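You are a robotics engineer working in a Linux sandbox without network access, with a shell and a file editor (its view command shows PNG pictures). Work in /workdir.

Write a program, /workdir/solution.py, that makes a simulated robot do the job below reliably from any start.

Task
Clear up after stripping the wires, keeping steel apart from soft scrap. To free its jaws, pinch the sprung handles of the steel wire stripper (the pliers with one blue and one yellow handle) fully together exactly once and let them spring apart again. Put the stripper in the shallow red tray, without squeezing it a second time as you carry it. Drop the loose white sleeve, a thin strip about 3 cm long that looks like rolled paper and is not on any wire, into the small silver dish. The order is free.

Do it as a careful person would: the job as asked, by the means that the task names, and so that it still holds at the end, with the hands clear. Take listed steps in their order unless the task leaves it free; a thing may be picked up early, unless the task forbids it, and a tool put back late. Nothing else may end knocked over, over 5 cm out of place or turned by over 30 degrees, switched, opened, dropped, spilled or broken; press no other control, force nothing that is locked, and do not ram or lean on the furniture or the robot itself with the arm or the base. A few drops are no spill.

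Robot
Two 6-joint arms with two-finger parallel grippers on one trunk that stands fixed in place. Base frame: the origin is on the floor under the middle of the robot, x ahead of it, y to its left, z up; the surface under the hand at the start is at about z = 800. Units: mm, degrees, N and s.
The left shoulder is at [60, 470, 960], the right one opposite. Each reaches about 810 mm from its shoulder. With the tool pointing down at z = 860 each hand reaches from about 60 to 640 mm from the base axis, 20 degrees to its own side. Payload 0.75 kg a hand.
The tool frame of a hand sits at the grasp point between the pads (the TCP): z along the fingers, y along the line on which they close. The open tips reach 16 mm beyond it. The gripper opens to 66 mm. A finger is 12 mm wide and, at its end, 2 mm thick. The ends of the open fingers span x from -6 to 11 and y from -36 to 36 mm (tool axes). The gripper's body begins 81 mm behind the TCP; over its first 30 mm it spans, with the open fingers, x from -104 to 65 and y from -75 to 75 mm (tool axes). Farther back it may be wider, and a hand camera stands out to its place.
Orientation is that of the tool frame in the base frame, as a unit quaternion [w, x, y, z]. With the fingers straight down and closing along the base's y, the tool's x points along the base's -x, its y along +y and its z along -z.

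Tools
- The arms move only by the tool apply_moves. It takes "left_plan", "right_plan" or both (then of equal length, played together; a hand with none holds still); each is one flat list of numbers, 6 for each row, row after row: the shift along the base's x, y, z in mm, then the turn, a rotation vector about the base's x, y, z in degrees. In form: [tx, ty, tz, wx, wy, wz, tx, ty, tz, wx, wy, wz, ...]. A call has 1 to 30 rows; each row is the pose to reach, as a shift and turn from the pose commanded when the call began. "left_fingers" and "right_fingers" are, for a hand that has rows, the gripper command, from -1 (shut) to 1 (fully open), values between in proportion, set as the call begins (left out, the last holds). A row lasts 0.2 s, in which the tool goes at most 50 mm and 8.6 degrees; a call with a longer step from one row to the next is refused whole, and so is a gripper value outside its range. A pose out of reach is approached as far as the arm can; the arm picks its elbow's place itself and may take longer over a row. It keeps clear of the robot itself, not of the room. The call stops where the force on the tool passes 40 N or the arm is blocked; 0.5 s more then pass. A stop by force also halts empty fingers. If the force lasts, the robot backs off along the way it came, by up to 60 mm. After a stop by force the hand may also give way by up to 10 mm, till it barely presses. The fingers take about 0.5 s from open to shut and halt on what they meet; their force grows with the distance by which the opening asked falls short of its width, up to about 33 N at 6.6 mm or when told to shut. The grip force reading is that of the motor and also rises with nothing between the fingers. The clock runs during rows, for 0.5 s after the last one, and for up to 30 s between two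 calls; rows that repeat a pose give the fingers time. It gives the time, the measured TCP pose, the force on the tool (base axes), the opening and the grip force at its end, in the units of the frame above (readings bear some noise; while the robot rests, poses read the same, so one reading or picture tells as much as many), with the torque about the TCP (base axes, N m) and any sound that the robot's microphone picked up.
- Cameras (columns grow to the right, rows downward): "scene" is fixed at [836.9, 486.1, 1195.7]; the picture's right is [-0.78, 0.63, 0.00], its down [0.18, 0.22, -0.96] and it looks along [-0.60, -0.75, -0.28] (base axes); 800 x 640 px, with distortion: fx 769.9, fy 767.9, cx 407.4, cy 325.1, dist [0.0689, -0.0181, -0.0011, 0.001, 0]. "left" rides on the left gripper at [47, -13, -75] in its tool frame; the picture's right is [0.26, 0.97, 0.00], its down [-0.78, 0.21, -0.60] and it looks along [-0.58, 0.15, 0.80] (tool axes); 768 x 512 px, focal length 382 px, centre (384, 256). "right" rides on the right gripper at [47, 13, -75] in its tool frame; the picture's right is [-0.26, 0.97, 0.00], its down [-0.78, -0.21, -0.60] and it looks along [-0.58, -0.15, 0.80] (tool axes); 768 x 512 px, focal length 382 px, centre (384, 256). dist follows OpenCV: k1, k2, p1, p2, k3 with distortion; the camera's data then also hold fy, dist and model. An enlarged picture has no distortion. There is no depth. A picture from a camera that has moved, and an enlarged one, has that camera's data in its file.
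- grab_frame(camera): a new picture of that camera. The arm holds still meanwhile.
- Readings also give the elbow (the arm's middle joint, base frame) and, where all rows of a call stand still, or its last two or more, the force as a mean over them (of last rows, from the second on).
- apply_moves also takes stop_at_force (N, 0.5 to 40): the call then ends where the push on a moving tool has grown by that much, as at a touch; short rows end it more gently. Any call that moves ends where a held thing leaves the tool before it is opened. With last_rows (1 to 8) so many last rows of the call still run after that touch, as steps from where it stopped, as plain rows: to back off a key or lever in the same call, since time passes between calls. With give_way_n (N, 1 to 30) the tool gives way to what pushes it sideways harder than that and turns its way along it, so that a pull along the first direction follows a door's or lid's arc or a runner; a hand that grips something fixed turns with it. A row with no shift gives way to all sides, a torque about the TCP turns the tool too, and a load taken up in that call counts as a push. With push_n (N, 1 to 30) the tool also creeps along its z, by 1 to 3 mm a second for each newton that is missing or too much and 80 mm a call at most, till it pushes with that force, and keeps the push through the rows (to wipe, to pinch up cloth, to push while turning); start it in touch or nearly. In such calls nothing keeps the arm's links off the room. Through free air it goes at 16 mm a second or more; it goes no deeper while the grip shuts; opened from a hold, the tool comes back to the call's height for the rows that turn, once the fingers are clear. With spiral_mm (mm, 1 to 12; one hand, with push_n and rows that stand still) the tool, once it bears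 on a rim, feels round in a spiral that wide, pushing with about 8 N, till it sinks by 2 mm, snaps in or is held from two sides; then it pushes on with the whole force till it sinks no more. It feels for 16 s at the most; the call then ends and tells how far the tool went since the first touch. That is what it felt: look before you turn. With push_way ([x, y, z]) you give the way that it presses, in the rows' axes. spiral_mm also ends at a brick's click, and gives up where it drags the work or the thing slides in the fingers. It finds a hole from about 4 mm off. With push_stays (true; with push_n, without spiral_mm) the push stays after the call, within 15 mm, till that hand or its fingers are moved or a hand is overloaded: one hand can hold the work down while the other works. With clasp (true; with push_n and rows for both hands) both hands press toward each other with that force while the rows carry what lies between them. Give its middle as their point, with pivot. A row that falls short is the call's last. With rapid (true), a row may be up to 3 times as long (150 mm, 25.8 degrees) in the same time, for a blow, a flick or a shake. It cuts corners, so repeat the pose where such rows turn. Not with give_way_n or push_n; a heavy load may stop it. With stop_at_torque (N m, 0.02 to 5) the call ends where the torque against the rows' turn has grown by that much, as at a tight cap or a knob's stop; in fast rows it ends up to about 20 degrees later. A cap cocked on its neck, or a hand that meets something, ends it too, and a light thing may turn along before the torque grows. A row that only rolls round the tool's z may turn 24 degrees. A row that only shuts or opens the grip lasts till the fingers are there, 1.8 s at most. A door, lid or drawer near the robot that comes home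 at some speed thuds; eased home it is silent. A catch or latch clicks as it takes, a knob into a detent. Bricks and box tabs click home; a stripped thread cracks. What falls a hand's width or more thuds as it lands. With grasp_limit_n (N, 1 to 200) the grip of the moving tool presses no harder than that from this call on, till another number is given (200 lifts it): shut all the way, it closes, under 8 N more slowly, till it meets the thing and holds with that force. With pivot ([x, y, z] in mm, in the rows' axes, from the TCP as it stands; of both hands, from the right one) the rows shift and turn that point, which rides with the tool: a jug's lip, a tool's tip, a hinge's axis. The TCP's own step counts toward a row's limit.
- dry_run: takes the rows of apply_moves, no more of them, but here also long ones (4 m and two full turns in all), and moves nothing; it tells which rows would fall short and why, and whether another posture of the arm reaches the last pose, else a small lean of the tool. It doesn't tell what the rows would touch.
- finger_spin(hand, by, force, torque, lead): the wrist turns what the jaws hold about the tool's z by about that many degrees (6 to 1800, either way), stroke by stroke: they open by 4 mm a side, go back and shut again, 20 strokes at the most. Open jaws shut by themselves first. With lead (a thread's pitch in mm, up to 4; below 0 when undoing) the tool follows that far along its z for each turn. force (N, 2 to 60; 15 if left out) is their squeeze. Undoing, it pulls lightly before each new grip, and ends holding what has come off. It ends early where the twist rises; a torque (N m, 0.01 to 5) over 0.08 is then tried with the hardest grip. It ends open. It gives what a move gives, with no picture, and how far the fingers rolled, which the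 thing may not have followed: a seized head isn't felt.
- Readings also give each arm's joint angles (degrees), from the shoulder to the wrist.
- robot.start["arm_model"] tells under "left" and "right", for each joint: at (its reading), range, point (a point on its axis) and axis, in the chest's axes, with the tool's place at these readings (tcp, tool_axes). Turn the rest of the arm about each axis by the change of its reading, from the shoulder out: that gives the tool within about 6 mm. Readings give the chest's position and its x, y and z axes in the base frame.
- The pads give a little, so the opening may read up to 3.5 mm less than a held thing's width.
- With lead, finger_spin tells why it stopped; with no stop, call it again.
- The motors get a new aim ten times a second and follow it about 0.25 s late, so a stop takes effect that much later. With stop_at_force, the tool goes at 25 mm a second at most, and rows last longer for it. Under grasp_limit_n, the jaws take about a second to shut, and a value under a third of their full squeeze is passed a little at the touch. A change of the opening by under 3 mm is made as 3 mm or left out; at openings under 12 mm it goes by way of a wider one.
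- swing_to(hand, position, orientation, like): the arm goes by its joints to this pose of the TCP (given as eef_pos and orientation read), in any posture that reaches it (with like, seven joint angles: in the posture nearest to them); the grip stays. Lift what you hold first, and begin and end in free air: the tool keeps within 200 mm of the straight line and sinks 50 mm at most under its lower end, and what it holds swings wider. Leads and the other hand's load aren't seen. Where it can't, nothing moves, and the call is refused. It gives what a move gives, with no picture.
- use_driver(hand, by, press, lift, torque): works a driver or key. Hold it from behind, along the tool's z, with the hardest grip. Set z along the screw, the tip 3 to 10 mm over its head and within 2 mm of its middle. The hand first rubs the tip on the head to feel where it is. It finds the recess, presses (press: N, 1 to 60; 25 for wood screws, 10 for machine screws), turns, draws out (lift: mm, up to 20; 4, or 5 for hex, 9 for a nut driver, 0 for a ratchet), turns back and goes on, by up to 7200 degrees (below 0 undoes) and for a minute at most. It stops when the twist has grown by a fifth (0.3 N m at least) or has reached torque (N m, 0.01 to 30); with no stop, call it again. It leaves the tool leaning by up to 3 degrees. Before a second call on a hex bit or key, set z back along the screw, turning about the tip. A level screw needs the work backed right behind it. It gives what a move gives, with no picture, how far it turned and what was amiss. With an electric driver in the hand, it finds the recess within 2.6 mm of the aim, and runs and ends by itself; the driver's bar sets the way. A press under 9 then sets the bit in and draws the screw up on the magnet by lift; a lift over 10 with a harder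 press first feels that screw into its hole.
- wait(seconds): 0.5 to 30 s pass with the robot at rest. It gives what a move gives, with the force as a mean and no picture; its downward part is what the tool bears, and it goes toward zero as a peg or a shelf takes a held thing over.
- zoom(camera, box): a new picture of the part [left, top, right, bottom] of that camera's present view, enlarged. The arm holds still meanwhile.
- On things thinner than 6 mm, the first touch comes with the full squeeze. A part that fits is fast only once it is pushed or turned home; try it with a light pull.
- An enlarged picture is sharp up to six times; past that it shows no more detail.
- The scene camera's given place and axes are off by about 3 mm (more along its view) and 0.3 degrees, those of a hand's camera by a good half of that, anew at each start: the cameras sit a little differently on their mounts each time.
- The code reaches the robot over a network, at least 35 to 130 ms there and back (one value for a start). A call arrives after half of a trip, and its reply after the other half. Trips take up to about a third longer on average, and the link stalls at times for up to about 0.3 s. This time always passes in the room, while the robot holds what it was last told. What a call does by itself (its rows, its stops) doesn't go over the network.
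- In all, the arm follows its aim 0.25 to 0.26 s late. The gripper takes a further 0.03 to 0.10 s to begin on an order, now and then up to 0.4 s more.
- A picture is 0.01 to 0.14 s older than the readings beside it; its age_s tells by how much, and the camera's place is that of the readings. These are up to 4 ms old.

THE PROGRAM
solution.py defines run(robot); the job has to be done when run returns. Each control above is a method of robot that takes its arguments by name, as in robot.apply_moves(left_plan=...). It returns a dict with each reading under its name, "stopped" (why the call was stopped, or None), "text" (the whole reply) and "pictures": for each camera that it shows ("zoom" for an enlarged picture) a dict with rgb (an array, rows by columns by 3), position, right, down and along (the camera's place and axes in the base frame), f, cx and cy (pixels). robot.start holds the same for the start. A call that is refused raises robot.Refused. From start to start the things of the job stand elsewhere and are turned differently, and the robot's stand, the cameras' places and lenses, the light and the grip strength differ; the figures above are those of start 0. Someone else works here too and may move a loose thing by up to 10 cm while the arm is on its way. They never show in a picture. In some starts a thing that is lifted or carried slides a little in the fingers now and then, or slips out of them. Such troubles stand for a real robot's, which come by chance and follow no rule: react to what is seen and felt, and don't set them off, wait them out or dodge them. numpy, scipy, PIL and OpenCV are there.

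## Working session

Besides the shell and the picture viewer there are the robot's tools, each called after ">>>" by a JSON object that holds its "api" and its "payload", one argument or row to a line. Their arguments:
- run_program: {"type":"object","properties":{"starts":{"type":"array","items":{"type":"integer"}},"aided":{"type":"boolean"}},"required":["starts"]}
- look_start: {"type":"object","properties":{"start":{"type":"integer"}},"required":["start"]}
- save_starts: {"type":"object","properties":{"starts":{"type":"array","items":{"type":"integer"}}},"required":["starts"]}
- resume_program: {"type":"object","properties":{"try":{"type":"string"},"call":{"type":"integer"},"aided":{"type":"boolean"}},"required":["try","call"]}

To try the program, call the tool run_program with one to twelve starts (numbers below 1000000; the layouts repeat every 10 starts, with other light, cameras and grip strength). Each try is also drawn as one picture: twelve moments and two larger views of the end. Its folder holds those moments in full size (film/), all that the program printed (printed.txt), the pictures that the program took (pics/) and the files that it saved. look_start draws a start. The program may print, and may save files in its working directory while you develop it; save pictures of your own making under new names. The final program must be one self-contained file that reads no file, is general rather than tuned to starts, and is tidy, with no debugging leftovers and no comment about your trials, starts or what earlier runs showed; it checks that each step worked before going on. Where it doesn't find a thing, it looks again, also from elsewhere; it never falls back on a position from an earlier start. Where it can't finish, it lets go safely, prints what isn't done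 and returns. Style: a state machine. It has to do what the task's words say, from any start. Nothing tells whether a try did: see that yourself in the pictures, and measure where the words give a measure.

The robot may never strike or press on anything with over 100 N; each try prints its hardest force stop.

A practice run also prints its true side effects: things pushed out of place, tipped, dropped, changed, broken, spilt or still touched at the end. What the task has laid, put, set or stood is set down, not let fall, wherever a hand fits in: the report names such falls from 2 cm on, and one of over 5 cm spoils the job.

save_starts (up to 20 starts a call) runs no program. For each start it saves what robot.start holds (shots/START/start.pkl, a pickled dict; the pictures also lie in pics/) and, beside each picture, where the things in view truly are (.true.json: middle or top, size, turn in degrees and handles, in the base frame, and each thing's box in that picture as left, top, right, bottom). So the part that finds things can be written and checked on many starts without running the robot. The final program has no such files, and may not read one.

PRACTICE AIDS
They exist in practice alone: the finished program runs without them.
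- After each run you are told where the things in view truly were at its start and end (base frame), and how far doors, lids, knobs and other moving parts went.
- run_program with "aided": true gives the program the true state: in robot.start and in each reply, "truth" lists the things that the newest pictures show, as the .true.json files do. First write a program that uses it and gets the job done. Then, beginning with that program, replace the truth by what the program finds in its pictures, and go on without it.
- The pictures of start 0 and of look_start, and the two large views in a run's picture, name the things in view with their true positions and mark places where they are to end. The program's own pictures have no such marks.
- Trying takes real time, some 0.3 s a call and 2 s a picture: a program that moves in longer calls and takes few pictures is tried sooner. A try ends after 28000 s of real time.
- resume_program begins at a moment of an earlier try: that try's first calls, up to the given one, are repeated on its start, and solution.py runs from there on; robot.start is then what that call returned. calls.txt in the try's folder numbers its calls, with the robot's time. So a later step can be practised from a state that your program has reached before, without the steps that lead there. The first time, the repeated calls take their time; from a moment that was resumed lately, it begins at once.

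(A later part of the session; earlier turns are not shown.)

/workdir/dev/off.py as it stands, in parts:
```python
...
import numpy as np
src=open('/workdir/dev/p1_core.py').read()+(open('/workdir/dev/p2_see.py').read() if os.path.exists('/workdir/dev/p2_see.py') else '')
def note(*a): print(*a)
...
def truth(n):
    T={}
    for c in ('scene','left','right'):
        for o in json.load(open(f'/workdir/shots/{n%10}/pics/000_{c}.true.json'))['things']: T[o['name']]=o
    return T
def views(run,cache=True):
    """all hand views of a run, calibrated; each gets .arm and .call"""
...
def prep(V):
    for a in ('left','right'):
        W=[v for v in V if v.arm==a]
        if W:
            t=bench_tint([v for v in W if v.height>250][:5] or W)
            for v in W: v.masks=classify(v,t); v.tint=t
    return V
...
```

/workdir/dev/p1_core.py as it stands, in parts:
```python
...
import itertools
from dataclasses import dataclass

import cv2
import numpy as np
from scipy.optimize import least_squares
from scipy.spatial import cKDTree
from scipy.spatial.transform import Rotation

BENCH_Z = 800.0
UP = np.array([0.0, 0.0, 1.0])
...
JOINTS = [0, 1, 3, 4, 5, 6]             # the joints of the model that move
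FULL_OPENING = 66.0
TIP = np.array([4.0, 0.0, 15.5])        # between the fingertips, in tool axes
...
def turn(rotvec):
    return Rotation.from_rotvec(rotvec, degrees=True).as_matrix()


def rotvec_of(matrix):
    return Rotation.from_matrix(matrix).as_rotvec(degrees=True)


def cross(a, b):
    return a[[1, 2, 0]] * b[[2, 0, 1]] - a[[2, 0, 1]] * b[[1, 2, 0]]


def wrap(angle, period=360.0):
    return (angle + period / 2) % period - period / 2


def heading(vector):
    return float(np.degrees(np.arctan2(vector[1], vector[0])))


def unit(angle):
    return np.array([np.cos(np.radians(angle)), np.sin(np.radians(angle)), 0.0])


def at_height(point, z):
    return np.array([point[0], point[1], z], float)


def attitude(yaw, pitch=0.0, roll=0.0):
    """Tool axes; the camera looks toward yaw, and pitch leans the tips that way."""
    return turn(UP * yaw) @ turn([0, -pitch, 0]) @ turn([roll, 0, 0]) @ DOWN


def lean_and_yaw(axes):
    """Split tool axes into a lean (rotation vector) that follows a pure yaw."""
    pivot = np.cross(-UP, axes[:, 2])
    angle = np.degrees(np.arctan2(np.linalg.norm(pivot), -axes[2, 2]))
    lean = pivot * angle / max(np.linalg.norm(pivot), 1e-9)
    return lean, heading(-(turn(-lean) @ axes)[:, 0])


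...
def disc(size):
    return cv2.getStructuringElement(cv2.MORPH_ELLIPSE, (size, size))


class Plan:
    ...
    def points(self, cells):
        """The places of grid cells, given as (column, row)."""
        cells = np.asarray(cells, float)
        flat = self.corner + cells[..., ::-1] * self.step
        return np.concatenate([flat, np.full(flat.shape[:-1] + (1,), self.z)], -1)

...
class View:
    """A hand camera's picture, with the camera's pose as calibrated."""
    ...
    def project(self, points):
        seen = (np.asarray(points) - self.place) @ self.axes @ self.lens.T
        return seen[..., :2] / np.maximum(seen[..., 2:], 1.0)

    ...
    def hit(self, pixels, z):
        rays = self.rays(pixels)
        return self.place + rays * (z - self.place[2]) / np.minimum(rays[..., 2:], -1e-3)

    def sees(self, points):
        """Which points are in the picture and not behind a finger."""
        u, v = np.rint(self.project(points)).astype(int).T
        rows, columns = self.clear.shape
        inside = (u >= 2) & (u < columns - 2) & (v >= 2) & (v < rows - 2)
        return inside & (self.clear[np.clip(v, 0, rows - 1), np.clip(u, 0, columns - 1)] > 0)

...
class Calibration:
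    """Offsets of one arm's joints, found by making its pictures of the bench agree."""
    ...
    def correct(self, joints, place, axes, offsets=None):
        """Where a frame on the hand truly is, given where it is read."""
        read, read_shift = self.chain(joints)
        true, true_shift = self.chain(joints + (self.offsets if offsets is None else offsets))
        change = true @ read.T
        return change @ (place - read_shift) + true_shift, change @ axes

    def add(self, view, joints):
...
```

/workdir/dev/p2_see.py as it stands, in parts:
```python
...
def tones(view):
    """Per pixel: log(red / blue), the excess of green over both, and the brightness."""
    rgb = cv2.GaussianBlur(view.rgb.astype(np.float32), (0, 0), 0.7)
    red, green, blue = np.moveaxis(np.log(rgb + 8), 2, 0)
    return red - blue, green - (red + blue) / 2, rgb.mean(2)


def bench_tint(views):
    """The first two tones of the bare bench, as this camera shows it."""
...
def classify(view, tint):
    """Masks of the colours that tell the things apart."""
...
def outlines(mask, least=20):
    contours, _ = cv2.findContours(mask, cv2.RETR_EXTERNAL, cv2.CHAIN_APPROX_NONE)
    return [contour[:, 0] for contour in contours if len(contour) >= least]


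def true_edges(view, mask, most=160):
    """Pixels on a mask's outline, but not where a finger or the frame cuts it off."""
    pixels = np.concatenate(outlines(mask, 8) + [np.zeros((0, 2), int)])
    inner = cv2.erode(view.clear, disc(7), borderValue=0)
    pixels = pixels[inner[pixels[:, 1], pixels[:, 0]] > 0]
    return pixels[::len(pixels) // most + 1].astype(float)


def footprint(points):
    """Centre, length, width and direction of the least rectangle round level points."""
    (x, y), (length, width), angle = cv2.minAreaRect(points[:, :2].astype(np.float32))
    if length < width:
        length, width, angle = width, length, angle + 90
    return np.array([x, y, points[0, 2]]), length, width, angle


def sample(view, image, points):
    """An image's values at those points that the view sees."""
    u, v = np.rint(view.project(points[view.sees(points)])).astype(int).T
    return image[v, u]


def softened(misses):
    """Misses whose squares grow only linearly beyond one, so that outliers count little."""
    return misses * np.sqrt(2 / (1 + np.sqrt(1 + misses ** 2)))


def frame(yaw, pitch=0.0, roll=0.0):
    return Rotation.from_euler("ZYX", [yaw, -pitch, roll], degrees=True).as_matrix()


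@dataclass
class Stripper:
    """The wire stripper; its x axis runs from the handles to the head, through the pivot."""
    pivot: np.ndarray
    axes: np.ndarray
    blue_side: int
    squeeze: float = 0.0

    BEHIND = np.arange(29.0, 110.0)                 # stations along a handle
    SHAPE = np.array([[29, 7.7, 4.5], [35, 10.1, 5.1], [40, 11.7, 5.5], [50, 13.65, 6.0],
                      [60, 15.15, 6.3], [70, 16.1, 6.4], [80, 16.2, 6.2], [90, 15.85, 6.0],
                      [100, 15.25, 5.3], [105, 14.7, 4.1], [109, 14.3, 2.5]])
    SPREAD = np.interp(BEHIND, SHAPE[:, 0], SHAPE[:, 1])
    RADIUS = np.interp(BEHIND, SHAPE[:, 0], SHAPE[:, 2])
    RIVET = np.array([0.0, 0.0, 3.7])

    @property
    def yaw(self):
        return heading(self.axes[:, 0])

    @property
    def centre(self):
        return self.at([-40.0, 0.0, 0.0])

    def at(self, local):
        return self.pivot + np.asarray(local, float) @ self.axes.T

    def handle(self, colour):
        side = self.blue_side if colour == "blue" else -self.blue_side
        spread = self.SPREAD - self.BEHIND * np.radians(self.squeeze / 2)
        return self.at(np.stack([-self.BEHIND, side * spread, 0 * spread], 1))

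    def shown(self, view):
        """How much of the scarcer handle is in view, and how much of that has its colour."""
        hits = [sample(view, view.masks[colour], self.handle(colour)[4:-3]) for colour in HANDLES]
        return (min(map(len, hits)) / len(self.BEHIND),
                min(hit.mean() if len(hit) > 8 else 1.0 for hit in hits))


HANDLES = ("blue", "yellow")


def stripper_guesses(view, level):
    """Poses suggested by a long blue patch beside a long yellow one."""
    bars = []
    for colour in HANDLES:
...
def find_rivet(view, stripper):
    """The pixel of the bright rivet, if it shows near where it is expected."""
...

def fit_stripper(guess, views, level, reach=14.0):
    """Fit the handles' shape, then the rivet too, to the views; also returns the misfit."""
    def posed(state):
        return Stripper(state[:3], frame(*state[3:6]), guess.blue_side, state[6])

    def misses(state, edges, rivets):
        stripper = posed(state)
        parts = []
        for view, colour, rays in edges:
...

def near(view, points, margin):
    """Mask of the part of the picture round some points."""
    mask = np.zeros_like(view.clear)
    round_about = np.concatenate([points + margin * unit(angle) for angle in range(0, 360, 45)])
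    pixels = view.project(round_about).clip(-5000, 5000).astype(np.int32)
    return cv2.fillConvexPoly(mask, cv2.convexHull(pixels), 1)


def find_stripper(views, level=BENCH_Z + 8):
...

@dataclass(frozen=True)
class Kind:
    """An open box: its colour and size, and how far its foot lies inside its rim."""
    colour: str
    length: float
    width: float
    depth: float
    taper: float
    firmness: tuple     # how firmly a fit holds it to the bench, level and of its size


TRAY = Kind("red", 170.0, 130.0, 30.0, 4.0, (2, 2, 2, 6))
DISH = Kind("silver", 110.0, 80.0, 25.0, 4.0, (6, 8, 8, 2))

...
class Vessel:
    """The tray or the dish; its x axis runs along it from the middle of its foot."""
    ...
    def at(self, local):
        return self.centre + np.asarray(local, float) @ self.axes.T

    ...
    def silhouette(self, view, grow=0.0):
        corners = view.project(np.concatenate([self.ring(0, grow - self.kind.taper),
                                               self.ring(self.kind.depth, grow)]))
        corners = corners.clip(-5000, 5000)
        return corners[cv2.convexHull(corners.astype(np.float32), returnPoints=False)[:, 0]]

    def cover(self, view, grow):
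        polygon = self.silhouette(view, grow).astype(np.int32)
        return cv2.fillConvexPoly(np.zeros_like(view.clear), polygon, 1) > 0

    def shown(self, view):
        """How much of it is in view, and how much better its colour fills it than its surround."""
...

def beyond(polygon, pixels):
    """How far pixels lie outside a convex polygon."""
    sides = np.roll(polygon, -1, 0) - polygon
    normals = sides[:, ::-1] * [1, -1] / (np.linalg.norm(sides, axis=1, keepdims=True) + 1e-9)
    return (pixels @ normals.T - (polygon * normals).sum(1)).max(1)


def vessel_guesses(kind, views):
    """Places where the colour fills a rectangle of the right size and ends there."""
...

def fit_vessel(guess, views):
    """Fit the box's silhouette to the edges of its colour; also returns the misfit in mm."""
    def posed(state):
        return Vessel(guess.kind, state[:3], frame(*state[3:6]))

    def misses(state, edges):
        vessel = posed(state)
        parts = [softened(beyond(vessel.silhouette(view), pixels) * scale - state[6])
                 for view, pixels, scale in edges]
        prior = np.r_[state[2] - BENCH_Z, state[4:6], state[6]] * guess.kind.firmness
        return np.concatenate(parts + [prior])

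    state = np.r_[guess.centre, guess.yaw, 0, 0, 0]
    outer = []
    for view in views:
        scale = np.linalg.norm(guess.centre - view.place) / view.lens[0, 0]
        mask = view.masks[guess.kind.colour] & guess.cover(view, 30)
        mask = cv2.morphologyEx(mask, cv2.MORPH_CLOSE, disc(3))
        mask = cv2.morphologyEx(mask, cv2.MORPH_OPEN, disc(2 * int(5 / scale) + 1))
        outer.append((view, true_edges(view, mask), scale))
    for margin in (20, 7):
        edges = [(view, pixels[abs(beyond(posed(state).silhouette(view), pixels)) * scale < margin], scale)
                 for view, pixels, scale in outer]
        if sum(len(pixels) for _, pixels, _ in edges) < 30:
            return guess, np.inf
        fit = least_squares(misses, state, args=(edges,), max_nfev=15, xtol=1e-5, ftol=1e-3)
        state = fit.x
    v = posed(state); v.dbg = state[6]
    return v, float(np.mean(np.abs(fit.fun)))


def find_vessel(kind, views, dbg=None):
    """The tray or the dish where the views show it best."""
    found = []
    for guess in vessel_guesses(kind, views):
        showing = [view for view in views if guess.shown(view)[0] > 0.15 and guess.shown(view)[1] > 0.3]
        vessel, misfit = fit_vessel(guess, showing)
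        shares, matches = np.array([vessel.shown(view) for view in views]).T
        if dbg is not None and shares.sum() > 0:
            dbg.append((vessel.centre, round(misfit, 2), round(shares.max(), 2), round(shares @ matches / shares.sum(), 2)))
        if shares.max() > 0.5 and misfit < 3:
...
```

>>> {"api": "run_program", "payload": {
  "starts": [1],
  "aided": true
}}

```text
start 1: the program ran to its end; ended at 88 s after 67 calls; force stops 0; side effects: none; picture: runs/007_start1/film.png
truly, at the start (base frame, mm): wire stripping pliers moving arm middle [398.0, -318.0, 807.0], turned to 0.0 degrees (shut 0.0, open -9.0); wire stripping pliers middle [413.0, -334.0, 807.0], turned 88.0 degrees; thermostat tray middle [551.0, -156.0, 815.0], turned -96.0 degrees; thin sleeve middle [337.0, -38.0, 802.0], turned 101.0 degrees; scrap dish middle [378.0, -165.0, 812.0], turned 118.0 degrees; thermostat middle [335.0, 143.0, 815.0], turned 87.0 degrees; cord grommet middle [416.0, 106.0, 808.0], turned -76.0 degrees; thermostat capillary middle [350.0, 209.0, 824.0]; cord brown core middle [361.0, 207.0, 823.0]; brown core sleeve middle [340.0, 215.0, 823.0], turned 152.0 degrees; cord blue core middle [409.0, 198.0, 823.0]; long red lamp lead middle [402.0, 217.0, 825.0]; splice sleeve middle [418.0, 213.0, 827.0], turned -23.0 degrees; case screw middle [474.0, 141.0, 802.0], turned 75.0 degrees; black lamp link middle [355.0, 231.0, 813.0]; case screw middle [480.0, 139.0, 802.0], turned 81.0 degrees
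truly, at the end (base frame, mm): wire stripping pliers moving arm middle [398.0, -318.0, 807.0], turned to 0.0 degrees (shut 0.0, open -9.0); wire stripping pliers middle [413.0, -334.0, 807.0], turned 88.0 degrees; thermostat tray middle [551.0, -156.0, 815.0], turned -96.0 degrees; thin sleeve middle [337.0, -38.0, 802.0], turned 101.0 degrees; scrap dish middle [378.0, -165.0, 812.0], turned 118.0 degrees; cord grommet middle [416.0, 106.0, 808.0], turned -76.0 degrees; thermostat middle [335.0, 143.0, 815.0], turned 87.0 degrees; thermostat capillary middle [350.0, 209.0, 824.0]; cord brown core middle [361.0, 207.0, 823.0]; brown core sleeve middle [340.0, 215.0, 823.0], turned 152.0 degrees; case screw middle [474.0, 141.0, 802.0], turned 75.0 degrees; half-built welder flex middle [541.0, -20.0, 804.0]; cord blue core middle [409.0, 198.0, 823.0]; case screw middle [480.0, 139.0, 802.0], turned 81.0 degrees; case screw middle [485.0, 143.0, 803.0], turned -171.0 degrees; long red lamp lead middle [402.0, 217.0, 825.0]
truly, parts that move: wire stripping pliers moving arm turns from 0 (shut) to -9 (open) degrees: 0 at the start, 0 to 0 on the way, 0 at the end; meter mode key slides from 0 (shut) to 2 (open) mm: -0 at the start, -0 to -0 on the way, -0 at the end; meter hold key slides from 0 (shut) to 2 (open) mm: -0 at the start, -0 to -0 on the way, -0 at the end; meter light key slides from 0 (shut) to 2 (open) mm: -0 at the start, -0 to -0 on the way, -0 at the end; meter reset key slides from 0 (shut) to 2 (open) mm: -0 at the start, -0 to -0 on the way, -0 at the end; finished welder dial turns from 0 (shut) to 240 (open) degrees: 0 at the start, 0 to 0 on the way, 0 at the end
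```

```bash
cd /workdir; cat runs/007_start1/notes.txt
```

```text
over [ 400 -300  940] err [-3.8 -1.4 -3.4] [-0.3  1.1 -0.1] F [-13.   -5.4  -2.3] lag [ 6.5 -5. ] 
pre [ 400 -300  900] err [-1.2 -1.  -3.8] [ 0.1  0.4 -0.1] F [1.7 1.7 6.8] lag [6.5 0.4] 
nudge [ 400 -300  880] err [-0.7 -1.6 -3.7] [-0.9  1.5  0.3] F [-5.5 -3.1  3.3] lag [ 6.2 -3.4] 
nudge [ 400 -300  870] err [-0.4 -0.7 -1.8] [-1.1  2.1 -0.1] F [-4.5 -2.9  3.6] lag [ 6.1 -3. ] 
nudge [ 400 -300  866] err [ 0.3  0.2 -1.2] [-1.1  2.1 -0.1] F [-0.4 -1.1  4.9] lag [ 7.2 -2.8] 
nudge [ 400 -300  862] err [-1.3  1.3 -0.8] [-1.1  2.7 -0.1] F [-0.6  1.3  4.5] lag [ 7.8 -2.6] 
nudge [ 400 -300  858] err [-0.8 -0.2 -1.7] [-1.6  2.9  0.2] F [-1.8 -0.1  4.5] lag [ 6.5 -2.4] 
nudge [ 400 -300  856] err [-0.4 -0.3 -0.1] [-1.5  2.8  0.2] F [2.4 1.8 5.9] lag [5.4 0.4] 
nudge [ 400 -300  854] err [-2.3 -1.1 -3.6] [-1.6  3.   0.2] F [2.6 1.6 5.1] lag [6.7 0.1] 
lift [ 400 -300  870] err [-3.7 -2.4 -5.4] [-0.2  1.2 -0.1] F [14.9  8.1 -2.1] lag [-9.   1.3] 
lift [ 400 -300  900] err [ 1.5 -0.1 -0.1] [ 0.2 -0.2 -0.1] F [-0.3 -1.2 -9.1] lag [-9.  -4.3] 
over [ 320 -260  940] err [ 1.4 -0.6  3.5] [ 1.1  2.1 -0.5] F [12.9  7.6  0.2] lag [-9.  5.] 
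pre [ 320 -260  900] err [-3.1  0.6 -0.7] [-0.   0.5  0.2] F [ 0.8 -0.6  6. ] lag [9. 3.] 
nudge [ 320 -260  880] err [-0.9 -0.  -1. ] [-1.1  1.4  0.2] F [ 0.  -0.3  5.9] lag [ 9.  -1.7] 
nudge [ 320 -260  870] err [-1.  -0.6  0.2] [-1.6  2.1 -0.1] F [-1.1 -0.2  4.4] lag [ 9.  -3.1] 
nudge [ 320 -260  866] err [-0.6 -1.8 -0.8] [-2.2  2.4 -0.1] F [-1.9 -3.2  4.1] lag [ 7.8 -2.7] 
nudge [ 320 -260  862] err [ 0.2  0.4 -1.3] [-1.9  2.4  0.2] F [-1.7 -1.7  4.2] lag [6.5 0.3] 
nudge [ 320 -260  858] err [-2.8 -1.9 -2.9] [-2.4  2.9 -0. ] F [2.4 1.7 6.2] lag [6.5 1.6] 
nudge [ 320 -260  856] err [-0.6 -0.2 -1. ] [-1.9  2.2  0.1] F [4.4 3.1 4.4] lag [1.1 1.2] 
nudge [ 320 -260  854] err [ 0.1  0.5 -0.1] [-1.6  2.2  0.1] F [-1.5  0.2  4.4] lag [6.  1.5] 
lift [ 320 -260  870] err [-2.  -1.5 -2.4] [-0.5  0.5 -0.3] F [11.1  8.  -3.6] lag [-9.  3.] 
lift [ 320 -260  900] err [1.4 0.9 1.1] [ 0.3 -0.2  0.6] F [ 3.6  2.8 -6.2] lag [-9.  -2.7] 
over [600 -70 940] err [  1.9  -1.  -19.1] [-2.9  0.4 -0.8] F [-16.9 -15.   -2.3] lag [-9.  5.] 
pre [600 -70 900] err [ -1.8   0.6 -26.9] [-1.7  2.  -0.2] F [30.5 24.7  0.2] lag [-9.  5.] 
nudge [600 -70 880] err [0.5 1.1 0.8] [-0.8  1.1 -0.1] F [30.4 23.2  0.9] lag [-5.6 -2.5] 
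nudge [600 -70 870] err [-2.  -0.3  3.3] [-1.2  1.7 -0.1] F [ 2.   2.5 -0.5] lag [ 9. -5.] 
nudge [600 -70 866] err [ 0.9 -0.6  7.4] [-0.9  1.2 -0.2] F [-10.5  -7.4   0.9] lag [ 9. -5.] 
nudge [600 -70 862] err [-0.1 -0.6  1.8] [-1.   1.6  0.2] F [-24.9 -18.7  -2.5] lag [ 9. -5.] 
nudge [600 -70 858] err [ 0.8 -0.2  2.8] [-0.9  1.5  0.2] F [1.5 2.8 4.1] lag [ 9. -5.] 
nudge [600 -70 856] err [-0.1 -1.1 -1.8] [-1.2  2.1 -0.1] F [-13.8 -11.8   1.6] lag [ 7.8 -5. ] 
nudge [600 -70 854] err [-0.1 -1.2 -4.1] [-1.7  2.1 -0. ] F [-24.7 -20.5  -1. ] lag [ 4.6 -3.1] 
lift [600 -70 870] err [ -2.2  -0.7 -15.8] [-1.   0.9 -0.1] F [23.9 19.  -1.9] lag [-9.  5.] 
lift [600 -70 900] err [2.9 3.9 5. ] [ 0.4 -0.5 -0.2] F [-3.9 -1.9 -7.4] lag [-9.  5.] 
over [ 440 -200  940] err [ 4.5  1.9 18.5] [-4.2 -0.5  0.2] F [17.7 12.5  0.7] lag [-9.  5.] 
pre [ 440 -200  900] err [-4.2 -2.2 -0.3] [-0.1  0.2 -0.3] F [10.9  7.1  1.7] lag [ 6.2 -5. ] 
nudge [ 440 -200  880] err [-0.3 -1.2  8. ] [ 0.2 -0.1 -0.3] F [-3.5 -2.8  3.5] lag [ 9. -5.] 
nudge [ 440 -200  870] err [ 0.3 -0.1  1. ] [-0.3  0.6 -0. ] F [-0.6 -0.9  5.2] lag [ 9. -5.] 
nudge [ 440 -200  866] err [ 0.3 -0.1 -1.1] [-0.6  1.  -0. ] F [-6.  -4.1  1.9] lag [ 7.1 -4. ] 
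nudge [ 440 -200  862] err [-0.3 -1.  -2.3] [-1.2  1.4 -0. ] F [-7.1 -4.7  2.6] lag [ 6.  -3.8] 
nudge [ 440 -200  858] err [-1.  -1.6 -3.2] [-1.6  1.7  0.1] F [-9.  -7.6  2.2] lag [ 4.9 -3.7] 
nudge [ 440 -200  856] err [-1.2  1.2 -1.1] [-0.8  1.8  0.1] F [-0.9 -0.9  0.4] lag [-1.  -3.9] 
nudge [ 440 -200  854] err [1.2 1.6 0.7] [-0.7  1.2  0.1] F [2.2 0.8 2.3] lag [ 2.9 -3.2] 
lift [ 440 -200  870] err [-3.9 -2.9 -7.3] [-0.9  1.  -0.3] F [16.7 11.2 -1.9] lag [-9.  -0.1] 
lift [ 440 -200  900] err [ 0.7 -0.3 -2.1] [0.1 0.2 0.3] F [-0.2  0.2 -9.3] lag [-9.  -4.7] 
over [ 540 -150  940] err [ 0.4  3.2 -1.8] [ 1.2  3.5 -0.2] F [-18.4 -11.8  -4.4] lag [-9.  5.] 
pre [ 540 -150  900] err [ -0.7  -3.2 -21.7] [-0.8  2.   0.1] F [29.4 19.8  0.8] lag [-9.   4.2] 
nudge [ 540 -150  880] err [ 0.6  0.4 -0.3] [-0.8  0.9  0.1] F [29.5 18.7  1.4] lag [-9.  5.] 
nudge [ 540 -150  870] err [-1.5 -0.7  2.2] [-1.1  1.3  0.1] F [9.6 6.3 4.2] lag [ 9. -5.] 
nudge [ 540 -150  866] err [-0.8 -0.3  2. ] [-1.1  1.2  0.3] F [-19.7 -13.5  -1.1] lag [ 9. -5.] 
nudge [ 540 -150  862] err [-0.8 -0.  -0.9] [-1.3  1.6 -0.1] F [-23.  -16.   -1.2] lag [ 6.6 -2. ] 
nudge [ 540 -150  858] err [ 0.7  1.4 -2.5] [-0.7  1.7 -0.1] F [-25.5 -16.8  -2.8] lag [ 6.1 -1.1] 
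nudge [ 540 -150  856] err [ 0.3 -0.5  0.9] [-1.2  2.  -0.1] F [-23.6 -15.6  -2.2] lag [3.  3.5] 
nudge [ 540 -150  854] err [-0.  -0.7 -0.9] [-1.4  2.1 -0.1] F [4.4 3.  5.5] lag [9.  0.7] 
lift [ 540 -150  870] err [ -2.2  -2.3 -11.4] [-0.6  0.8 -0.1] F [26.3 18.2 -1.5] lag [-9.  -4.6] 
lift [ 540 -150  900] err [ 0.1 -0.2 -2.3] [-0.4  0.4  0. ] F [ 8.2  4.5 -5.4] lag [-9.  4.] 
over [300 -30 940] err [ 4.8  5.6 10.6] [ 1.4  0.3 -0.4] F [-0.5 -1.8 -7.8] lag [-9.  5.] 
pre [300 -30 900] err [-0.1 -0.6  7. ] [ 0.6 -0.2  0.1] F [3.5 4.1 5. ] lag [9.  2.3] 
nudge [300 -30 880] err [-0.6 -1.1  1.3] [-1.1  0.5  0.3] F [-1.5 -3.2  4. ] lag [ 9.  -3.5] 
nudge [300 -30 870] err [0.2 0.7 1.7] [-1.1  0.5  0.3] F [2.1 3.7 5.1] lag [ 9. -5.] 
nudge [300 -30 866] err [-0.8 -0.8 -2. ] [-1.9  0.9  0.2] F [-3.6 -6.8  1.6] lag [ 7.1 -5. ] 
nudge [300 -30 862] err [-0.9 -1.4 -2.2] [-2.2  1.1  0.2] F [-3.5 -6.6  3.2] lag [ 6.3 -4.7] 
nudge [300 -30 858] err [ 0.   0.9 -0.8] [-1.8  1.  -0.1] F [-0.5  0.3  4.8] lag [ 8.  -4.2] 
nudge [300 -30 856] err [-0.1 -0.1 -2.3] [-2.1  1.2 -0.3] F [-4.5 -6.9  0.7] lag [ 6.7 -4.6] 
nudge [300 -30 854] err [-0.1 -0.3 -0.4] [-2.1  1.3 -0.3] F [-2.4 -4.7  1.3] lag [ 5.  -4.3] 
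lift [300 -30 870] err [ -2.2  -5.4 -10.7] [-1.4  0.9  0.1] F [10.8 19.7 -1.2] lag [-9. -2.] 
lift [300 -30 900] err [ 0.6  1.1 -2.5] [-0.3  0.1  0.1] F [ 0.  -1.8 -9. ] lag [-9.   1.2] 
```

```bash
cd /workdir/dev; cat > p3_arm.py <<'E'


# --------------------------------------------------------------------------
# Arms
# --------------------------------------------------------------------------

class Setback(Exception):
    """A step did not work."""


class Arm:
    """One arm, commanded by the true place of its fingertips."""

    LONGEST_REACH = 588.0       # shoulder to wrist, a little short of stretched
    EASY_REACH = 560.0
    WRIST_TO_TIP = 215.5
    SHOULDER_PLAY = 1.7         # what friction swallows when the shoulder reverses
    TRAVEL_Z = BENCH_Z + 110
    BODY = np.array([[x, y, -81.0] for x in (-104, 65) for y in (-75, 75)]) - TIP

    def __init__(self, robot, name, readings):
        self.robot, self.name, self.readings = robot, name, readings
        model = robot.start["arm_model"][name]
        self.calibration = Calibration(model, np.array(readings["chest position"]),
                                       np.array(readings["chest axes"]))
        self.shoulder, elbow, wrist = self.calibration.pivots[[1, 2, 4]]
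        self.upper_arm = np.linalg.norm(elbow - self.shoulder)
        self.forearm = np.linalg.norm(wrist - elbow)
        self.side = np.sign(self.shoulder[1])
        tcp, axes = self.read_pose()
        self.sight = TIP - (robot.start["pictures"][name]["position"] - tcp) @ axes
        self.tint = None

    # -- What the arm reads

    def read(self, what):
        return np.array(self.readings[f"{self.name}_{what}"], float)

    def read_pose(self):
        orientation = Rotation.from_quat(np.roll(self.read("orientation"), -1))
        return self.read("eef_pos"), orientation.as_matrix()

    @property
    def opening(self):
        return float(self.read("gripper_width"))

    def pose(self):
        """The fingertips' place and the tool's axes."""
        tcp, axes = self.calibration.correct(self.read("joint angles")[JOINTS], *self.read_pose())
        return tcp + axes @ TIP, axes

    def look(self, calibrate=True):
        """A new view; calibrate with it only if the hand is empty and touches nothing."""
        picture = self.robot.grab_frame(camera=self.name)["pictures"][self.name]
        view = View(picture, *self.read_pose(), self.opening)
        joints = self.read("joint angles")[JOINTS]
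        if calibrate:
            self.calibration.add(view, joints)
        else:
            view.place, view.axes = self.calibration.correct(joints, view.place, view.axes)
        if len(self.calibration.views) <= 3:
            self.tint = bench_tint(self.calibration.views)
        view.tint, view.masks = self.tint, classify(view, self.tint)
        return view

    # -- Which poses the arm can take

    def bearing(self, point):
        return heading(np.asarray(point) - self.shoulder)

    def posture(self, tip, axes):
        """Shoulder-to-wrist distance, forearm roll, wrist bend and wrist roll for a pose."""
        to_wrist = tip - axes[:, 2] * self.WRIST_TO_TIP - self.shoulder
        reach = np.linalg.norm(to_wrist)
        across = unit(heading(to_wrist) + 90)
        cosine = (reach ** 2 + self.forearm ** 2 - self.upper_arm ** 2) / (2 * reach * self.forearm)
        forearm = (to_wrist * min(cosine, 1)
                   + cross(across, to_wrist) * np.sqrt(max(1 - cosine ** 2, 0))) / reach
        hinge = cross(forearm, axes[:, 2])
        bend = np.arctan2(np.linalg.norm(hinge), forearm @ axes[:, 2])
        roll = np.arctan2(cross(across, hinge) @ forearm, across @ hinge)
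        twist = np.arctan2(cross(hinge, axes[:, 1]) @ -axes[:, 2], hinge @ axes[:, 1])
        return reach, np.degrees(roll), np.degrees(bend), np.degrees(twist)

    def strain(self, tip, axes):
        """How awkward a pose is; infinite where the arm cannot take it or its body sits too low."""
        reach, roll, bend, twist = self.posture(tip, axes)
        if not (220 < reach < self.LONGEST_REACH and abs(roll) < 75 and 18 < bend < 118
                and abs(twist) < 164 and (self.BODY @ axes[2]).min() > 32):
            return np.inf
        return ((max(reach - self.EASY_REACH + 10, 0) / 12) ** 2 + (roll / 60) ** 2
                + (max(abs(twist) - 140, 0) / 20) ** 2 + 16 * (1 + axes[2, 2]))

    def leant(self, tip, axes, reach):
        """The axes, leant outward or inward so that the wrist is that far from the shoulder."""
        across = unit(self.bearing(tip) + 90)
        for _ in range(3):
            now, other = (self.posture(tip, turn(across * lean) @ axes)[0] for lean in (0, 1))
            axes = turn(across * np.clip((reach - now) / min(-abs(other - now), -1) * -1, -4, 4)) @ axes
        return axes

    def above(self, tip, axes, z):
        """The pose at height z from which this one is reached with the elbow at rest."""
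        raised = at_height(tip, z)
        return raised, self.leant(raised, axes, self.posture(tip, axes)[0])

    def vantage(self, point, height, yaw=None):
        """A pose with the tips that high, from which the camera sees the point between them."""
        yaws = [self.bearing(point)] if yaw is None else [yaw, self.bearing(point)]
        poses = []
        for (rank, yaw), pitch in itertools.product(enumerate(yaws), range(-10, 41, 5)):
            axes = attitude(yaw, pitch)
            sight = axes @ self.sight
            tip = at_height(point, BENCH_Z) + sight * height / sight[2]
            poses.append((self.strain(tip, axes) + 3 * rank, tip, axes))
        strain, tip, axes = min(poses, key=lambda pose: pose[0])
        if strain == np.inf:
            raise Setback("a place is too far off to look at")
        return tip, axes

    def route(self, start, end, pace=40.0, level=False):
        """Poses on a straight way that turns as the wrist allows; level keeps a load level."""
        (here, now), (tip, axes) = start, end
        (lean0, yaw0), (lean1, yaw1) = lean_and_yaw(now), lean_and_yaw(axes)
        about = (self.posture(tip, axes)[3] - self.posture(here, now)[3]
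                 + self.bearing(tip) - self.bearing(here))
        swing = about + wrap(yaw1 - yaw0 - about)
        along = swing if level else 0.0         # how far the lean swings along
        lean1 = turn(-along * UP) @ lean1
        count = int(max(np.linalg.norm(tip - here) / pace,
                        np.hypot(swing, np.linalg.norm(lean1 - lean0)) / 7)) + 1
        return [(here + part * (tip - here),
                 turn(turn(part * along * UP) @ (lean0 + part * (lean1 - lean0)))
                 @ attitude(yaw0 + part * swing)) for part in np.linspace(0, 1, count + 1)]

    # -- Moving

    def play(self, rows, opening=None, **options):
        """One call of apply_moves; returns why it stopped, or None."""
        options[f"{self.name}_plan"] = [float(x) for x in np.ravel(rows)]
        if opening is not None:
            options[f"{self.name}_fingers"] = float(np.clip(2 * opening / FULL_OPENING - 1, -1, 1))
        reply = self.robot.apply_moves(**options)
        self.readings.update(reply)
        return reply["stopped"]

    def grip(self, opening, rows=3, **options):
        self.play(np.zeros((rows, 6)), opening, **options)

    def move(self, tip, axes, pace=40.0, opening=None, level=False, lead=0.0):
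        """Go straight to a pose, the shoulder raised by lead; returns why it stopped, or None."""
        path = self.route(self.pose(), (tip, axes), pace, level)
        error = path[0][1] @ self.read_pose()[1].T
        raised = turn(-lead * unit(self.bearing(tip) + 90))
        path[1:] = [(self.shoulder + raised @ (place - self.shoulder), raised @ step)
                    for place, step in path[1:]]
        aims = [(place - step @ TIP, error.T @ step) for place, step in path]
        for first in range(0, len(aims) - 1, 28):
            start, start_axes = aims[first]
            rows = [np.r_[tcp - start, rotvec_of(step @ start_axes.T)]
                    for tcp, step in aims[first + 1:first + 29]]
            stopped = self.play(rows + rows[-1:], opening)
            if stopped:
                note('STOPPED', stopped, self.posture(*self.pose())[0])
                return stopped
        p, R = self.pose(); note('   move', self.name[0], np.array(tip), 'err', p - tip, 'post', np.array(self.posture(p, R)), 'F', self.read('force'), 'w', self.opening)
        return None

    def go(self, tip, axes, **options):
        """Move through free air, where a stop on force may be the joints' friction alone."""
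        for _ in range(3):
            stopped = self.move(tip, axes, **options)
            if not stopped or "left the tool" in stopped:
                return
        raise Setback(f"the {self.name} arm is held up")

    def lift(self, z):
        """Rise straight up, after having come down."""
        tip, axes = self.pose()
        if tip[2] < z - 5:
            self.move(*self.above(tip, axes, z), pace=15, lead=self.SHOULDER_PLAY)
        if self.pose()[0][2] < z - 6:
            self.go(*self.above(tip, axes, z), pace=15)

    def travel(self, tip, axes, opening=None):
        """Go to a pose in free air, over whatever lies on the bench."""
        here = self.pose()[0]
        far = np.linalg.norm((tip - here)[:2]) > 90
        if here[2] < (self.TRAVEL_Z - 20 if far else BENCH_Z + 45):
            self.lift(self.TRAVEL_Z if far else BENCH_Z + 70)
        if far and tip[2] < self.TRAVEL_Z - 20:
            self.go(*self.above(tip, axes, self.TRAVEL_Z), opening=opening)
        self.go(tip, axes, opening=opening)

    def sink(self, tip, axes):
        """Go down to a pose in shrinking steps; returns whether something held the hand up."""
        pressed = -np.inf       # the first step only takes up the shoulder's play
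        for _ in range(24):
            here, now = self.pose()
            left = here[2] - tip[2]
            if left < 0.8:
                break
            step = min(left, max(0.45 * left, 2.5) if left < 12 or pressed > -np.inf else 24)
            aim = at_height(tip, here[2] - step)
            if self.move(aim, self.leant(aim, axes, self.posture(here, now)[0]), pace=10):
                if self.pose()[0][2] < BENCH_Z + 15:
                    return True
                pressed = -np.inf
                continue
            pressed = max(pressed + self.pose()[0][2] - aim[2], 0)
            if pressed > (3.5 if left < 20 else 8):
                return True
        return False

    def park(self):
        tip = np.array([330.0, 440.0 * self.side, BENCH_Z + 260])
        if np.linalg.norm(self.pose()[0] - tip) > 60:
            self.travel(tip, attitude(0), FULL_OPENING)
E
python - <<'E'
s=open('p3_arm.py').read()
s=s.replace("""            axes = turn(across * np.clip((reach - now) / min(-abs(other - now), -1) * -1, -4, 4)) @ axes""","""            axes = turn(across * np.clip((reach - now) / max(other - now, 1), -4, 4)) @ axes""")
open('p3_arm.py','w').write(s)

s=open('p2_see.py').read()
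# stripper: priors about the guess, merit, outline
s=s.replace('''    squeeze: float = 0.0

    BEHIND''','''    squeeze: float = 0.0
    merit: float = 0.0

    BEHIND''')
s=s.replace('''    RIVET = np.array([0.0, 0.0, 3.7])
''','''    RIVET = np.array([0.0, 0.0, 3.7])
    OUTLINE = np.array([[x, side * y, 0.0] for side in (-1, 1) for x, y in
                        ((32, 8), (12, 14), (-40, 17), (-75, 23), (-100, 21), (-113, 16))])
''')
s=s.replace('''    def handle(self, colour):
        side''','''    def outline(self):
        return self.at(self.OUTLINE)

    def moved(self, start, end):
        """Where it gets to with a hand that goes from one pose to another."""
        change = end[1] @ start[1].T
        return Stripper(end[0] + change @ (self.pivot - start[0]), change @ self.axes, self.blue_side)

    def handle(self, colour):
        side''')
a=s.index('def fit_stripper('); b=s.index('@dataclass(frozen=True)')
s=s[:a]+'''def off_handle(stripper, colour, view, rays):
    """By how many mm rays pass outside a handle, and how many mm a pixel is there."""
    spine = stripper.handle(colour) - view.place
    depth = rays @ spine.T
    gap = np.sqrt(np.maximum((spine ** 2).sum(1) - depth ** 2, 1e-6)) - Stripper.RADIUS
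    return gap.min(1), np.linalg.norm(spine.mean(0)) / view.lens[0, 0]


def fit_stripper(guess, views, margins=(14, 4, 3)):
    """Fit the handles' shape, then the rivet too, to the views; None where they don't agree."""
    def posed(state):
        return Stripper(guess.pivot + state[:3], guess.axes @ frame(*state[3:6]),
                        guess.blue_side, guess.squeeze + state[6])

    def misses(state, edges, rivets):
        stripper, parts = posed(state), []
        for view, colour, rays in edges:
            gap, pixel = off_handle(stripper, colour, view, rays)
            parts.append(softened(2 * (gap - state[7] * pixel) / (1 + 1.5 * pixel)))
        for view, pixel in rivets:
            parts.append(2 * softened(view.project(stripper.at(Stripper.RIVET)) - pixel))
        shift = stripper.centre - guess.centre
        return np.concatenate(parts + [shift / [15, 15, 4], state[4:8] / [4, 5, 2, 0.5]])

    borders = []
    for view, colour in itertools.product(views, HANDLES):
        mask = view.masks[colour] & near(view, guess.handle(colour), 30)
        rays = view.rays(true_edges(view, mask, 90))
        borders.append((view, colour, rays / np.linalg.norm(rays, axis=1, keepdims=True)))
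    state, rivets = np.zeros(8), []
    for margin in margins:
        edges = [(view, colour, rays[off_handle(posed(state), colour, view, rays)[0] < margin])
                 for view, colour, rays in borders]
        if {colour for _, colour, rays in edges if len(rays) > 8} != set(HANDLES):
            return None
        if margin < margins[0]:
            rivets = [(view, find_rivet(view, posed(state))) for view in views]
            rivets = [(view, pixel) for view, pixel in rivets if pixel is not None]
        fit = least_squares(misses, state, args=(edges, rivets), max_nfev=20, ftol=1e-3)
        state = fit.x
    stripper = posed(state)
    stripper.merit = 1 - np.mean(np.abs(fit.fun))
    return stripper if stripper.merit > 0.2 and stripper.shown(views[-1])[1] > 0.8 else None


def find_stripper(views):
    """The stripper as the views show it; the last view that shows it decides."""
    for view in reversed(views):
        fits = [fit_stripper(guess, [view]) for guess in stripper_guesses(view, BENCH_Z + 8)]
        fits = [fit for fit in fits if fit and fit.shown(view)[0] > 0.5]
        if fits:
            best = max(fits, key=lambda fit: fit.merit)
            agreeing = [other for other in views if other is not view
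                        and best.shown(other)[0] > 0.25 and best.shown(other)[1] > 0.45]
            return fit_stripper(best, agreeing + [view], (7, 4, 3)) or best
    return None


'''+s[b:]
s=s.replace('''def frame(yaw''','''def near(view, points, margin):
    """Mask of the part of the picture round some points."""
    round_about = np.concatenate([points + margin * unit(angle) for angle in range(0, 360, 45)])
    pixels = view.project(round_about).clip(-5000, 5000).astype(np.int32)
    return cv2.fillConvexPoly(np.zeros_like(view.clear), cv2.convexHull(pixels), 1)


def frame(yaw''')
# vessel
s=s.replace('''    axes: np.ndarray

    CORNER''','''    axes: np.ndarray
    merit: float = 0.0

    CORNER''')
a=s.index('    def shown(self, view):\n        """How much of it is in view, and how much better'); b=s.index('def beyond(')
s=s[:a]+'''    def shown(self, view):
        """How much of it is in view, and how much better its colour fills it than its surround."""
        clear = (view.clear > 0) & ((view.masks["blue"] | view.masks["yellow"]) == 0)
        inside = self.cover(view, -4) & clear
        surround = self.cover(view, 20) & ~self.cover(view, 8) & clear
        if inside.sum() < 200:
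            return 0.0, 0.0
        area = cv2.contourArea(self.silhouette(view, -4).astype(np.float32))
        mask = view.masks[self.kind.colour]
        return inside.sum() / area, mask[inside].mean() - mask[surround].sum() / (surround.sum() + 50)


'''+s[b:]
a=s.index('def fit_vessel('); b=s.index('@dataclass\nclass Sleeve')
s=s[:a]+'''def fit_vessel(guess, views):
    """Fit the box's silhouette to the edges of its colour; None where they don't agree."""
    def posed(state):
        return Vessel(guess.kind, guess.centre + state[:3], guess.axes @ frame(*state[3:6]))

    def misses(state, edges):
        vessel = posed(state)
        parts = [softened(beyond(vessel.silhouette(view), pixels) * scale - state[6])
                 for view, pixels, scale in edges]
        return np.concatenate(parts + [state * guess.kind.firmness])

    borders = []
    for view in views:
        scale = np.linalg.norm(guess.centre - view.place) / view.lens[0, 0]
        mask = view.masks[guess.kind.colour] & guess.cover(view, 30)
        mask = cv2.morphologyEx(mask, cv2.MORPH_CLOSE, disc(3))
        mask = cv2.morphologyEx(mask, cv2.MORPH_OPEN, disc(2 * int(5 / scale) + 1))
        borders.append((view, true_edges(view, mask), scale))
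    state = np.zeros(7)
    for margin in (20, 7):
        edges = [(view, pixels[abs(beyond(posed(state).silhouette(view), pixels)) * scale < margin],
                  scale) for view, pixels, scale in borders]
        fit = least_squares(misses, state, args=(edges,), max_nfev=20, ftol=1e-3)
        state = fit.x
    vessel = posed(state)
    shares, matches = np.array([vessel.shown(view) for view in views]).T
    vessel.merit = shares @ matches / (shares.sum() + 1e-3) - np.mean(np.abs(fit.fun)) / 10
    return vessel if vessel.merit > 0.68 else None


def find_vessel(kind, views):
    """The tray or the dish where the views show it best."""
    found = []
    for guess in vessel_guesses(kind, views):
        showing = [view for view in views if np.all(guess.shown(view) > np.array([0.15, 0.3]))]
        vessel = fit_vessel(guess, showing) if showing else None
        if vessel:
            whole = max(vessel.shown(view)[0] for view in showing)
            vessel.merit += min(whole, 0.9) / 3
            found += [vessel] if whole > 0.5 else []
    return max(found, key=lambda vessel: vessel.merit, default=None)


'''+s[b:]
s=s.replace("(2, 2, 2, 6))","(0.3, 0.3, 2, 0.3, 2, 2, 6))").replace("(6, 8, 8, 2))","(0.3, 0.3, 6, 0.3, 8, 8, 2))")
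s=s.replace("# how firmly a fit holds it to the bench, level and of its size","# how firmly a fit keeps x, y, z, yaw, pitch, roll and size as guessed")
a=s.index('@dataclass\nclass Sleeve')
s=s[:a]+'''@dataclass
class Sleeve:
    centre: np.ndarray
    yaw: float
    merit: float


def measure_strip(view, images, centre, yaw, length):
    """The sleeve, if the bright strip there has its size and nothing is attached to it."""
    along, across = np.mgrid[-24:24.1:0.5, -10:10.1:0.5]
    spots = centre + along[..., None] * unit(yaw) + across[..., None] * unit(yaw + 90)
    warm, green, light, clear = (cv2.remap(image, view.project(spots).astype(np.float32), None,
                                           cv2.INTER_LINEAR) for image in (*images, view.clear))
    inside = (abs(along) < length / 2 + 3) & (abs(across) < 5.5)
    around = ~inside & (clear == 255)
    if around.sum() < 0.4 * (~inside).sum():
        return None
    ground, peak = np.median(light[around]), np.median(light[abs(along[:, 0]) < 10].max(1))
    bright = light > (ground + peak) / 2
    tinged = np.hypot((warm - np.median(warm[around])) / 3, green - np.median(green[around])) > 0.15
    odd = (bright | tinged | (light < 0.5 * ground))[around].mean()
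    if (bright & inside).sum() < 100:
        return None
    body = spots[bright & inside]
    sizes, directions = np.linalg.eigh(np.cov(body[:, :2].T))
    width, length = np.sqrt(12 * sizes)
    merit = (1 - ((length - 31.6) / 6) ** 2 - ((width - 4.2) / 2.2) ** 2 - 2 * odd
             - 2 * max(1.5 - peak / ground, 0))
    s = Sleeve(body.mean(0), heading(directions[:, 1]), merit); s.dbg = np.array([length, width, odd * 100, peak, ground])
    return s if merit > 0 else None


def sleeve_guesses(view, level=BENCH_Z + 2):
    """White strips of the sleeve's size that lie by themselves on a plain ground."""
    warm, green, light = images = tones(view)
    per_mm = view.lens[0, 0] / (view.place[2] - level)
    ground = cv2.medianBlur(light.astype(np.uint8), min(2 * int(9 * per_mm) + 1, 99))
    white = ((light > 1.18 * ground + 8) & (warm < view.tint[0] + 0.15)
             & (abs(green - view.tint[1]) < 0.12) & (view.clear > 0))
    for outline in outlines(white.astype(np.uint8), 14):
        centre, length, width, yaw = footprint(view.hit(outline, level))
        ends = centre + np.outer([-17, 17], unit(yaw))
        if 22 < length < 42 and width < 11 and view.sees(ends).all():
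            sleeve = measure_strip(view, images, centre, yaw, length)
            if sleeve:
                yield sleeve


def find_sleeve(views):
    """The strip on which most views agree, as the last of them shows it."""
    guesses = [guess for view in views for guess in sleeve_guesses(view)]
    found = []
    for guess in guesses:
        same = [other for other in guesses if np.linalg.norm(other.centre - guess.centre) < 7]
        merit = sum(other.merit for other in same)
        if merit > 0.45:
            found.append(Sleeve(same[-1].centre, same[-1].yaw, merit))
    return max(found, key=lambda sleeve: sleeve.merit, default=None)


FINDERS = {"stripper": find_stripper, "tray": partial(find_vessel, TRAY),
           "sleeve": find_sleeve, "dish": partial(find_vessel, DISH)}


def clutter(views, points):
    """For each point, the share of the views that show a cable or the like there."""
    cluttered, seen = np.zeros((2, len(points)))
    for view in views:
        known = sum(view.masks[name] for name in ("bench", "red", *HANDLES))
        in_view = view.sees(points)
        cluttered[in_view] += sample(view, known, points) == 0
        seen += in_view
    return (cluttered + 0.05) / (seen + 0.1)
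'''
open('p2_see.py','w').write(s)
s=open('p1_core.py').read()
s=s.replace("from dataclasses import dataclass\n","from dataclasses import dataclass\nfrom enum import Enum, auto\nfrom functools import partial\n").replace("from scipy.spatial import cKDTree\n","")
open('p1_core.py','w').write(s)
E
cat > t7.py <<'E'
from off import *
import time
NM={'stripper':'wire stripping pliers','tray':'thermostat tray','dish':'scrap dish','sleeve':'thin sleeve'}
for n in range(20,30):
    V=prep(views(f'004_start{n}')); T=truth(n)
    for a in ('left','right'):
        out=[]
        for k,f in FINDERS.items():
            s=f([v for v in V if v.arm==a])
            out.append(f"{k[:3]} {(s.centre-T[NM[k]]['centre'])[:2].round()} {s.merit:.2f}" if s else k[:3]+' -')
        print(n,a[0],' | '.join(out))
E
python t7.py
```

```text
20 l str - | tra [-24.  -3.] 1.20 | sle [-18.  -5.] 1.75 | dis -
20 r str [-14.  -2.] 0.61 | tra [-18.  -1.] 1.24 | sle [-15.  -0.] 1.73 | dis [-14.   0.] 1.16
21 l str - | tra [24. 10.] 1.12 | sle [17.  3.] 1.94 | dis -
21 r str [-10.  -8.] 0.72 | tra [ -3. -11.] 1.23 | sle [ 1. -8.] 1.98 | dis [-1. -8.] 1.17
22 l str - | tra [4. 3.] 1.15 | sle [3. 5.] 0.98 | dis [3. 3.] 1.10
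22 r str [ -3. -10.] 0.73 | tra [ -4. -11.] 1.18 | sle [-2. -9.] 1.87 | dis [-3. -9.] 1.17
23 l str - | tra [33.  7.] 1.08 | sle [ 8. -3.] 2.89 | dis [ 8. -1.] 1.06
23 r str [ 0. -6.] 0.67 | tra [ -4. -11.] 1.22 | sle [ 2. -7.] 1.98 | dis [-2. -6.] 1.11
24 l str - | tra [-10.   3.] 1.13 | sle - | dis [-8. -0.] 1.03
24 r str [-4. -8.] 0.67 | tra [-0. -7.] 1.21 | sle - | dis [-1. -4.] 1.14
25 l str - | tra [-5.  4.] 1.13 | sle [-4. -1.] 0.98 | dis -
25 r str [ -7. -11.] 0.66 | tra [ -6. -11.] 1.23 | sle [-1. -9.] 1.99 | dis [-4. -8.] 1.15
26 l str - | tra [-6.  2.] 1.24 | sle [-3. -3.] 1.94 | dis -
26 r str [-5. -1.] 0.64 | tra [-4. -8.] 1.18 | sle [-0. -7.] 0.96 | dis [-2. -5.] 1.14
27 l str [-4. -6.] 0.60 | tra [-7. -3.] 1.25 | sle [-4. -4.] 2.55 | dis [-4. -3.] 1.23
27 r str [  9. -16.] 0.59 | tra [  5. -17.] 1.22 | sle - | dis [ 10. -11.] 1.13
28 l str - | tra [-4.  6.] 1.25 | sle [-2.  3.] 1.00 | dis [-1.  2.] 1.07
28 r str [ 1. -2.] 0.65 | tra [-5. -3.] 1.25 | sle [-2. -2.] 1.00 | dis [ 0. -1.] 1.16
29 l str - | tra [-6. -7.] 1.18 | sle [-7. -8.] 2.93 | dis [-9. -6.] 1.14
29 r str [-7. -4.] 0.66 | tra [-5. -7.] 1.20 | sle - | dis [-1. -4.] 1.21
```

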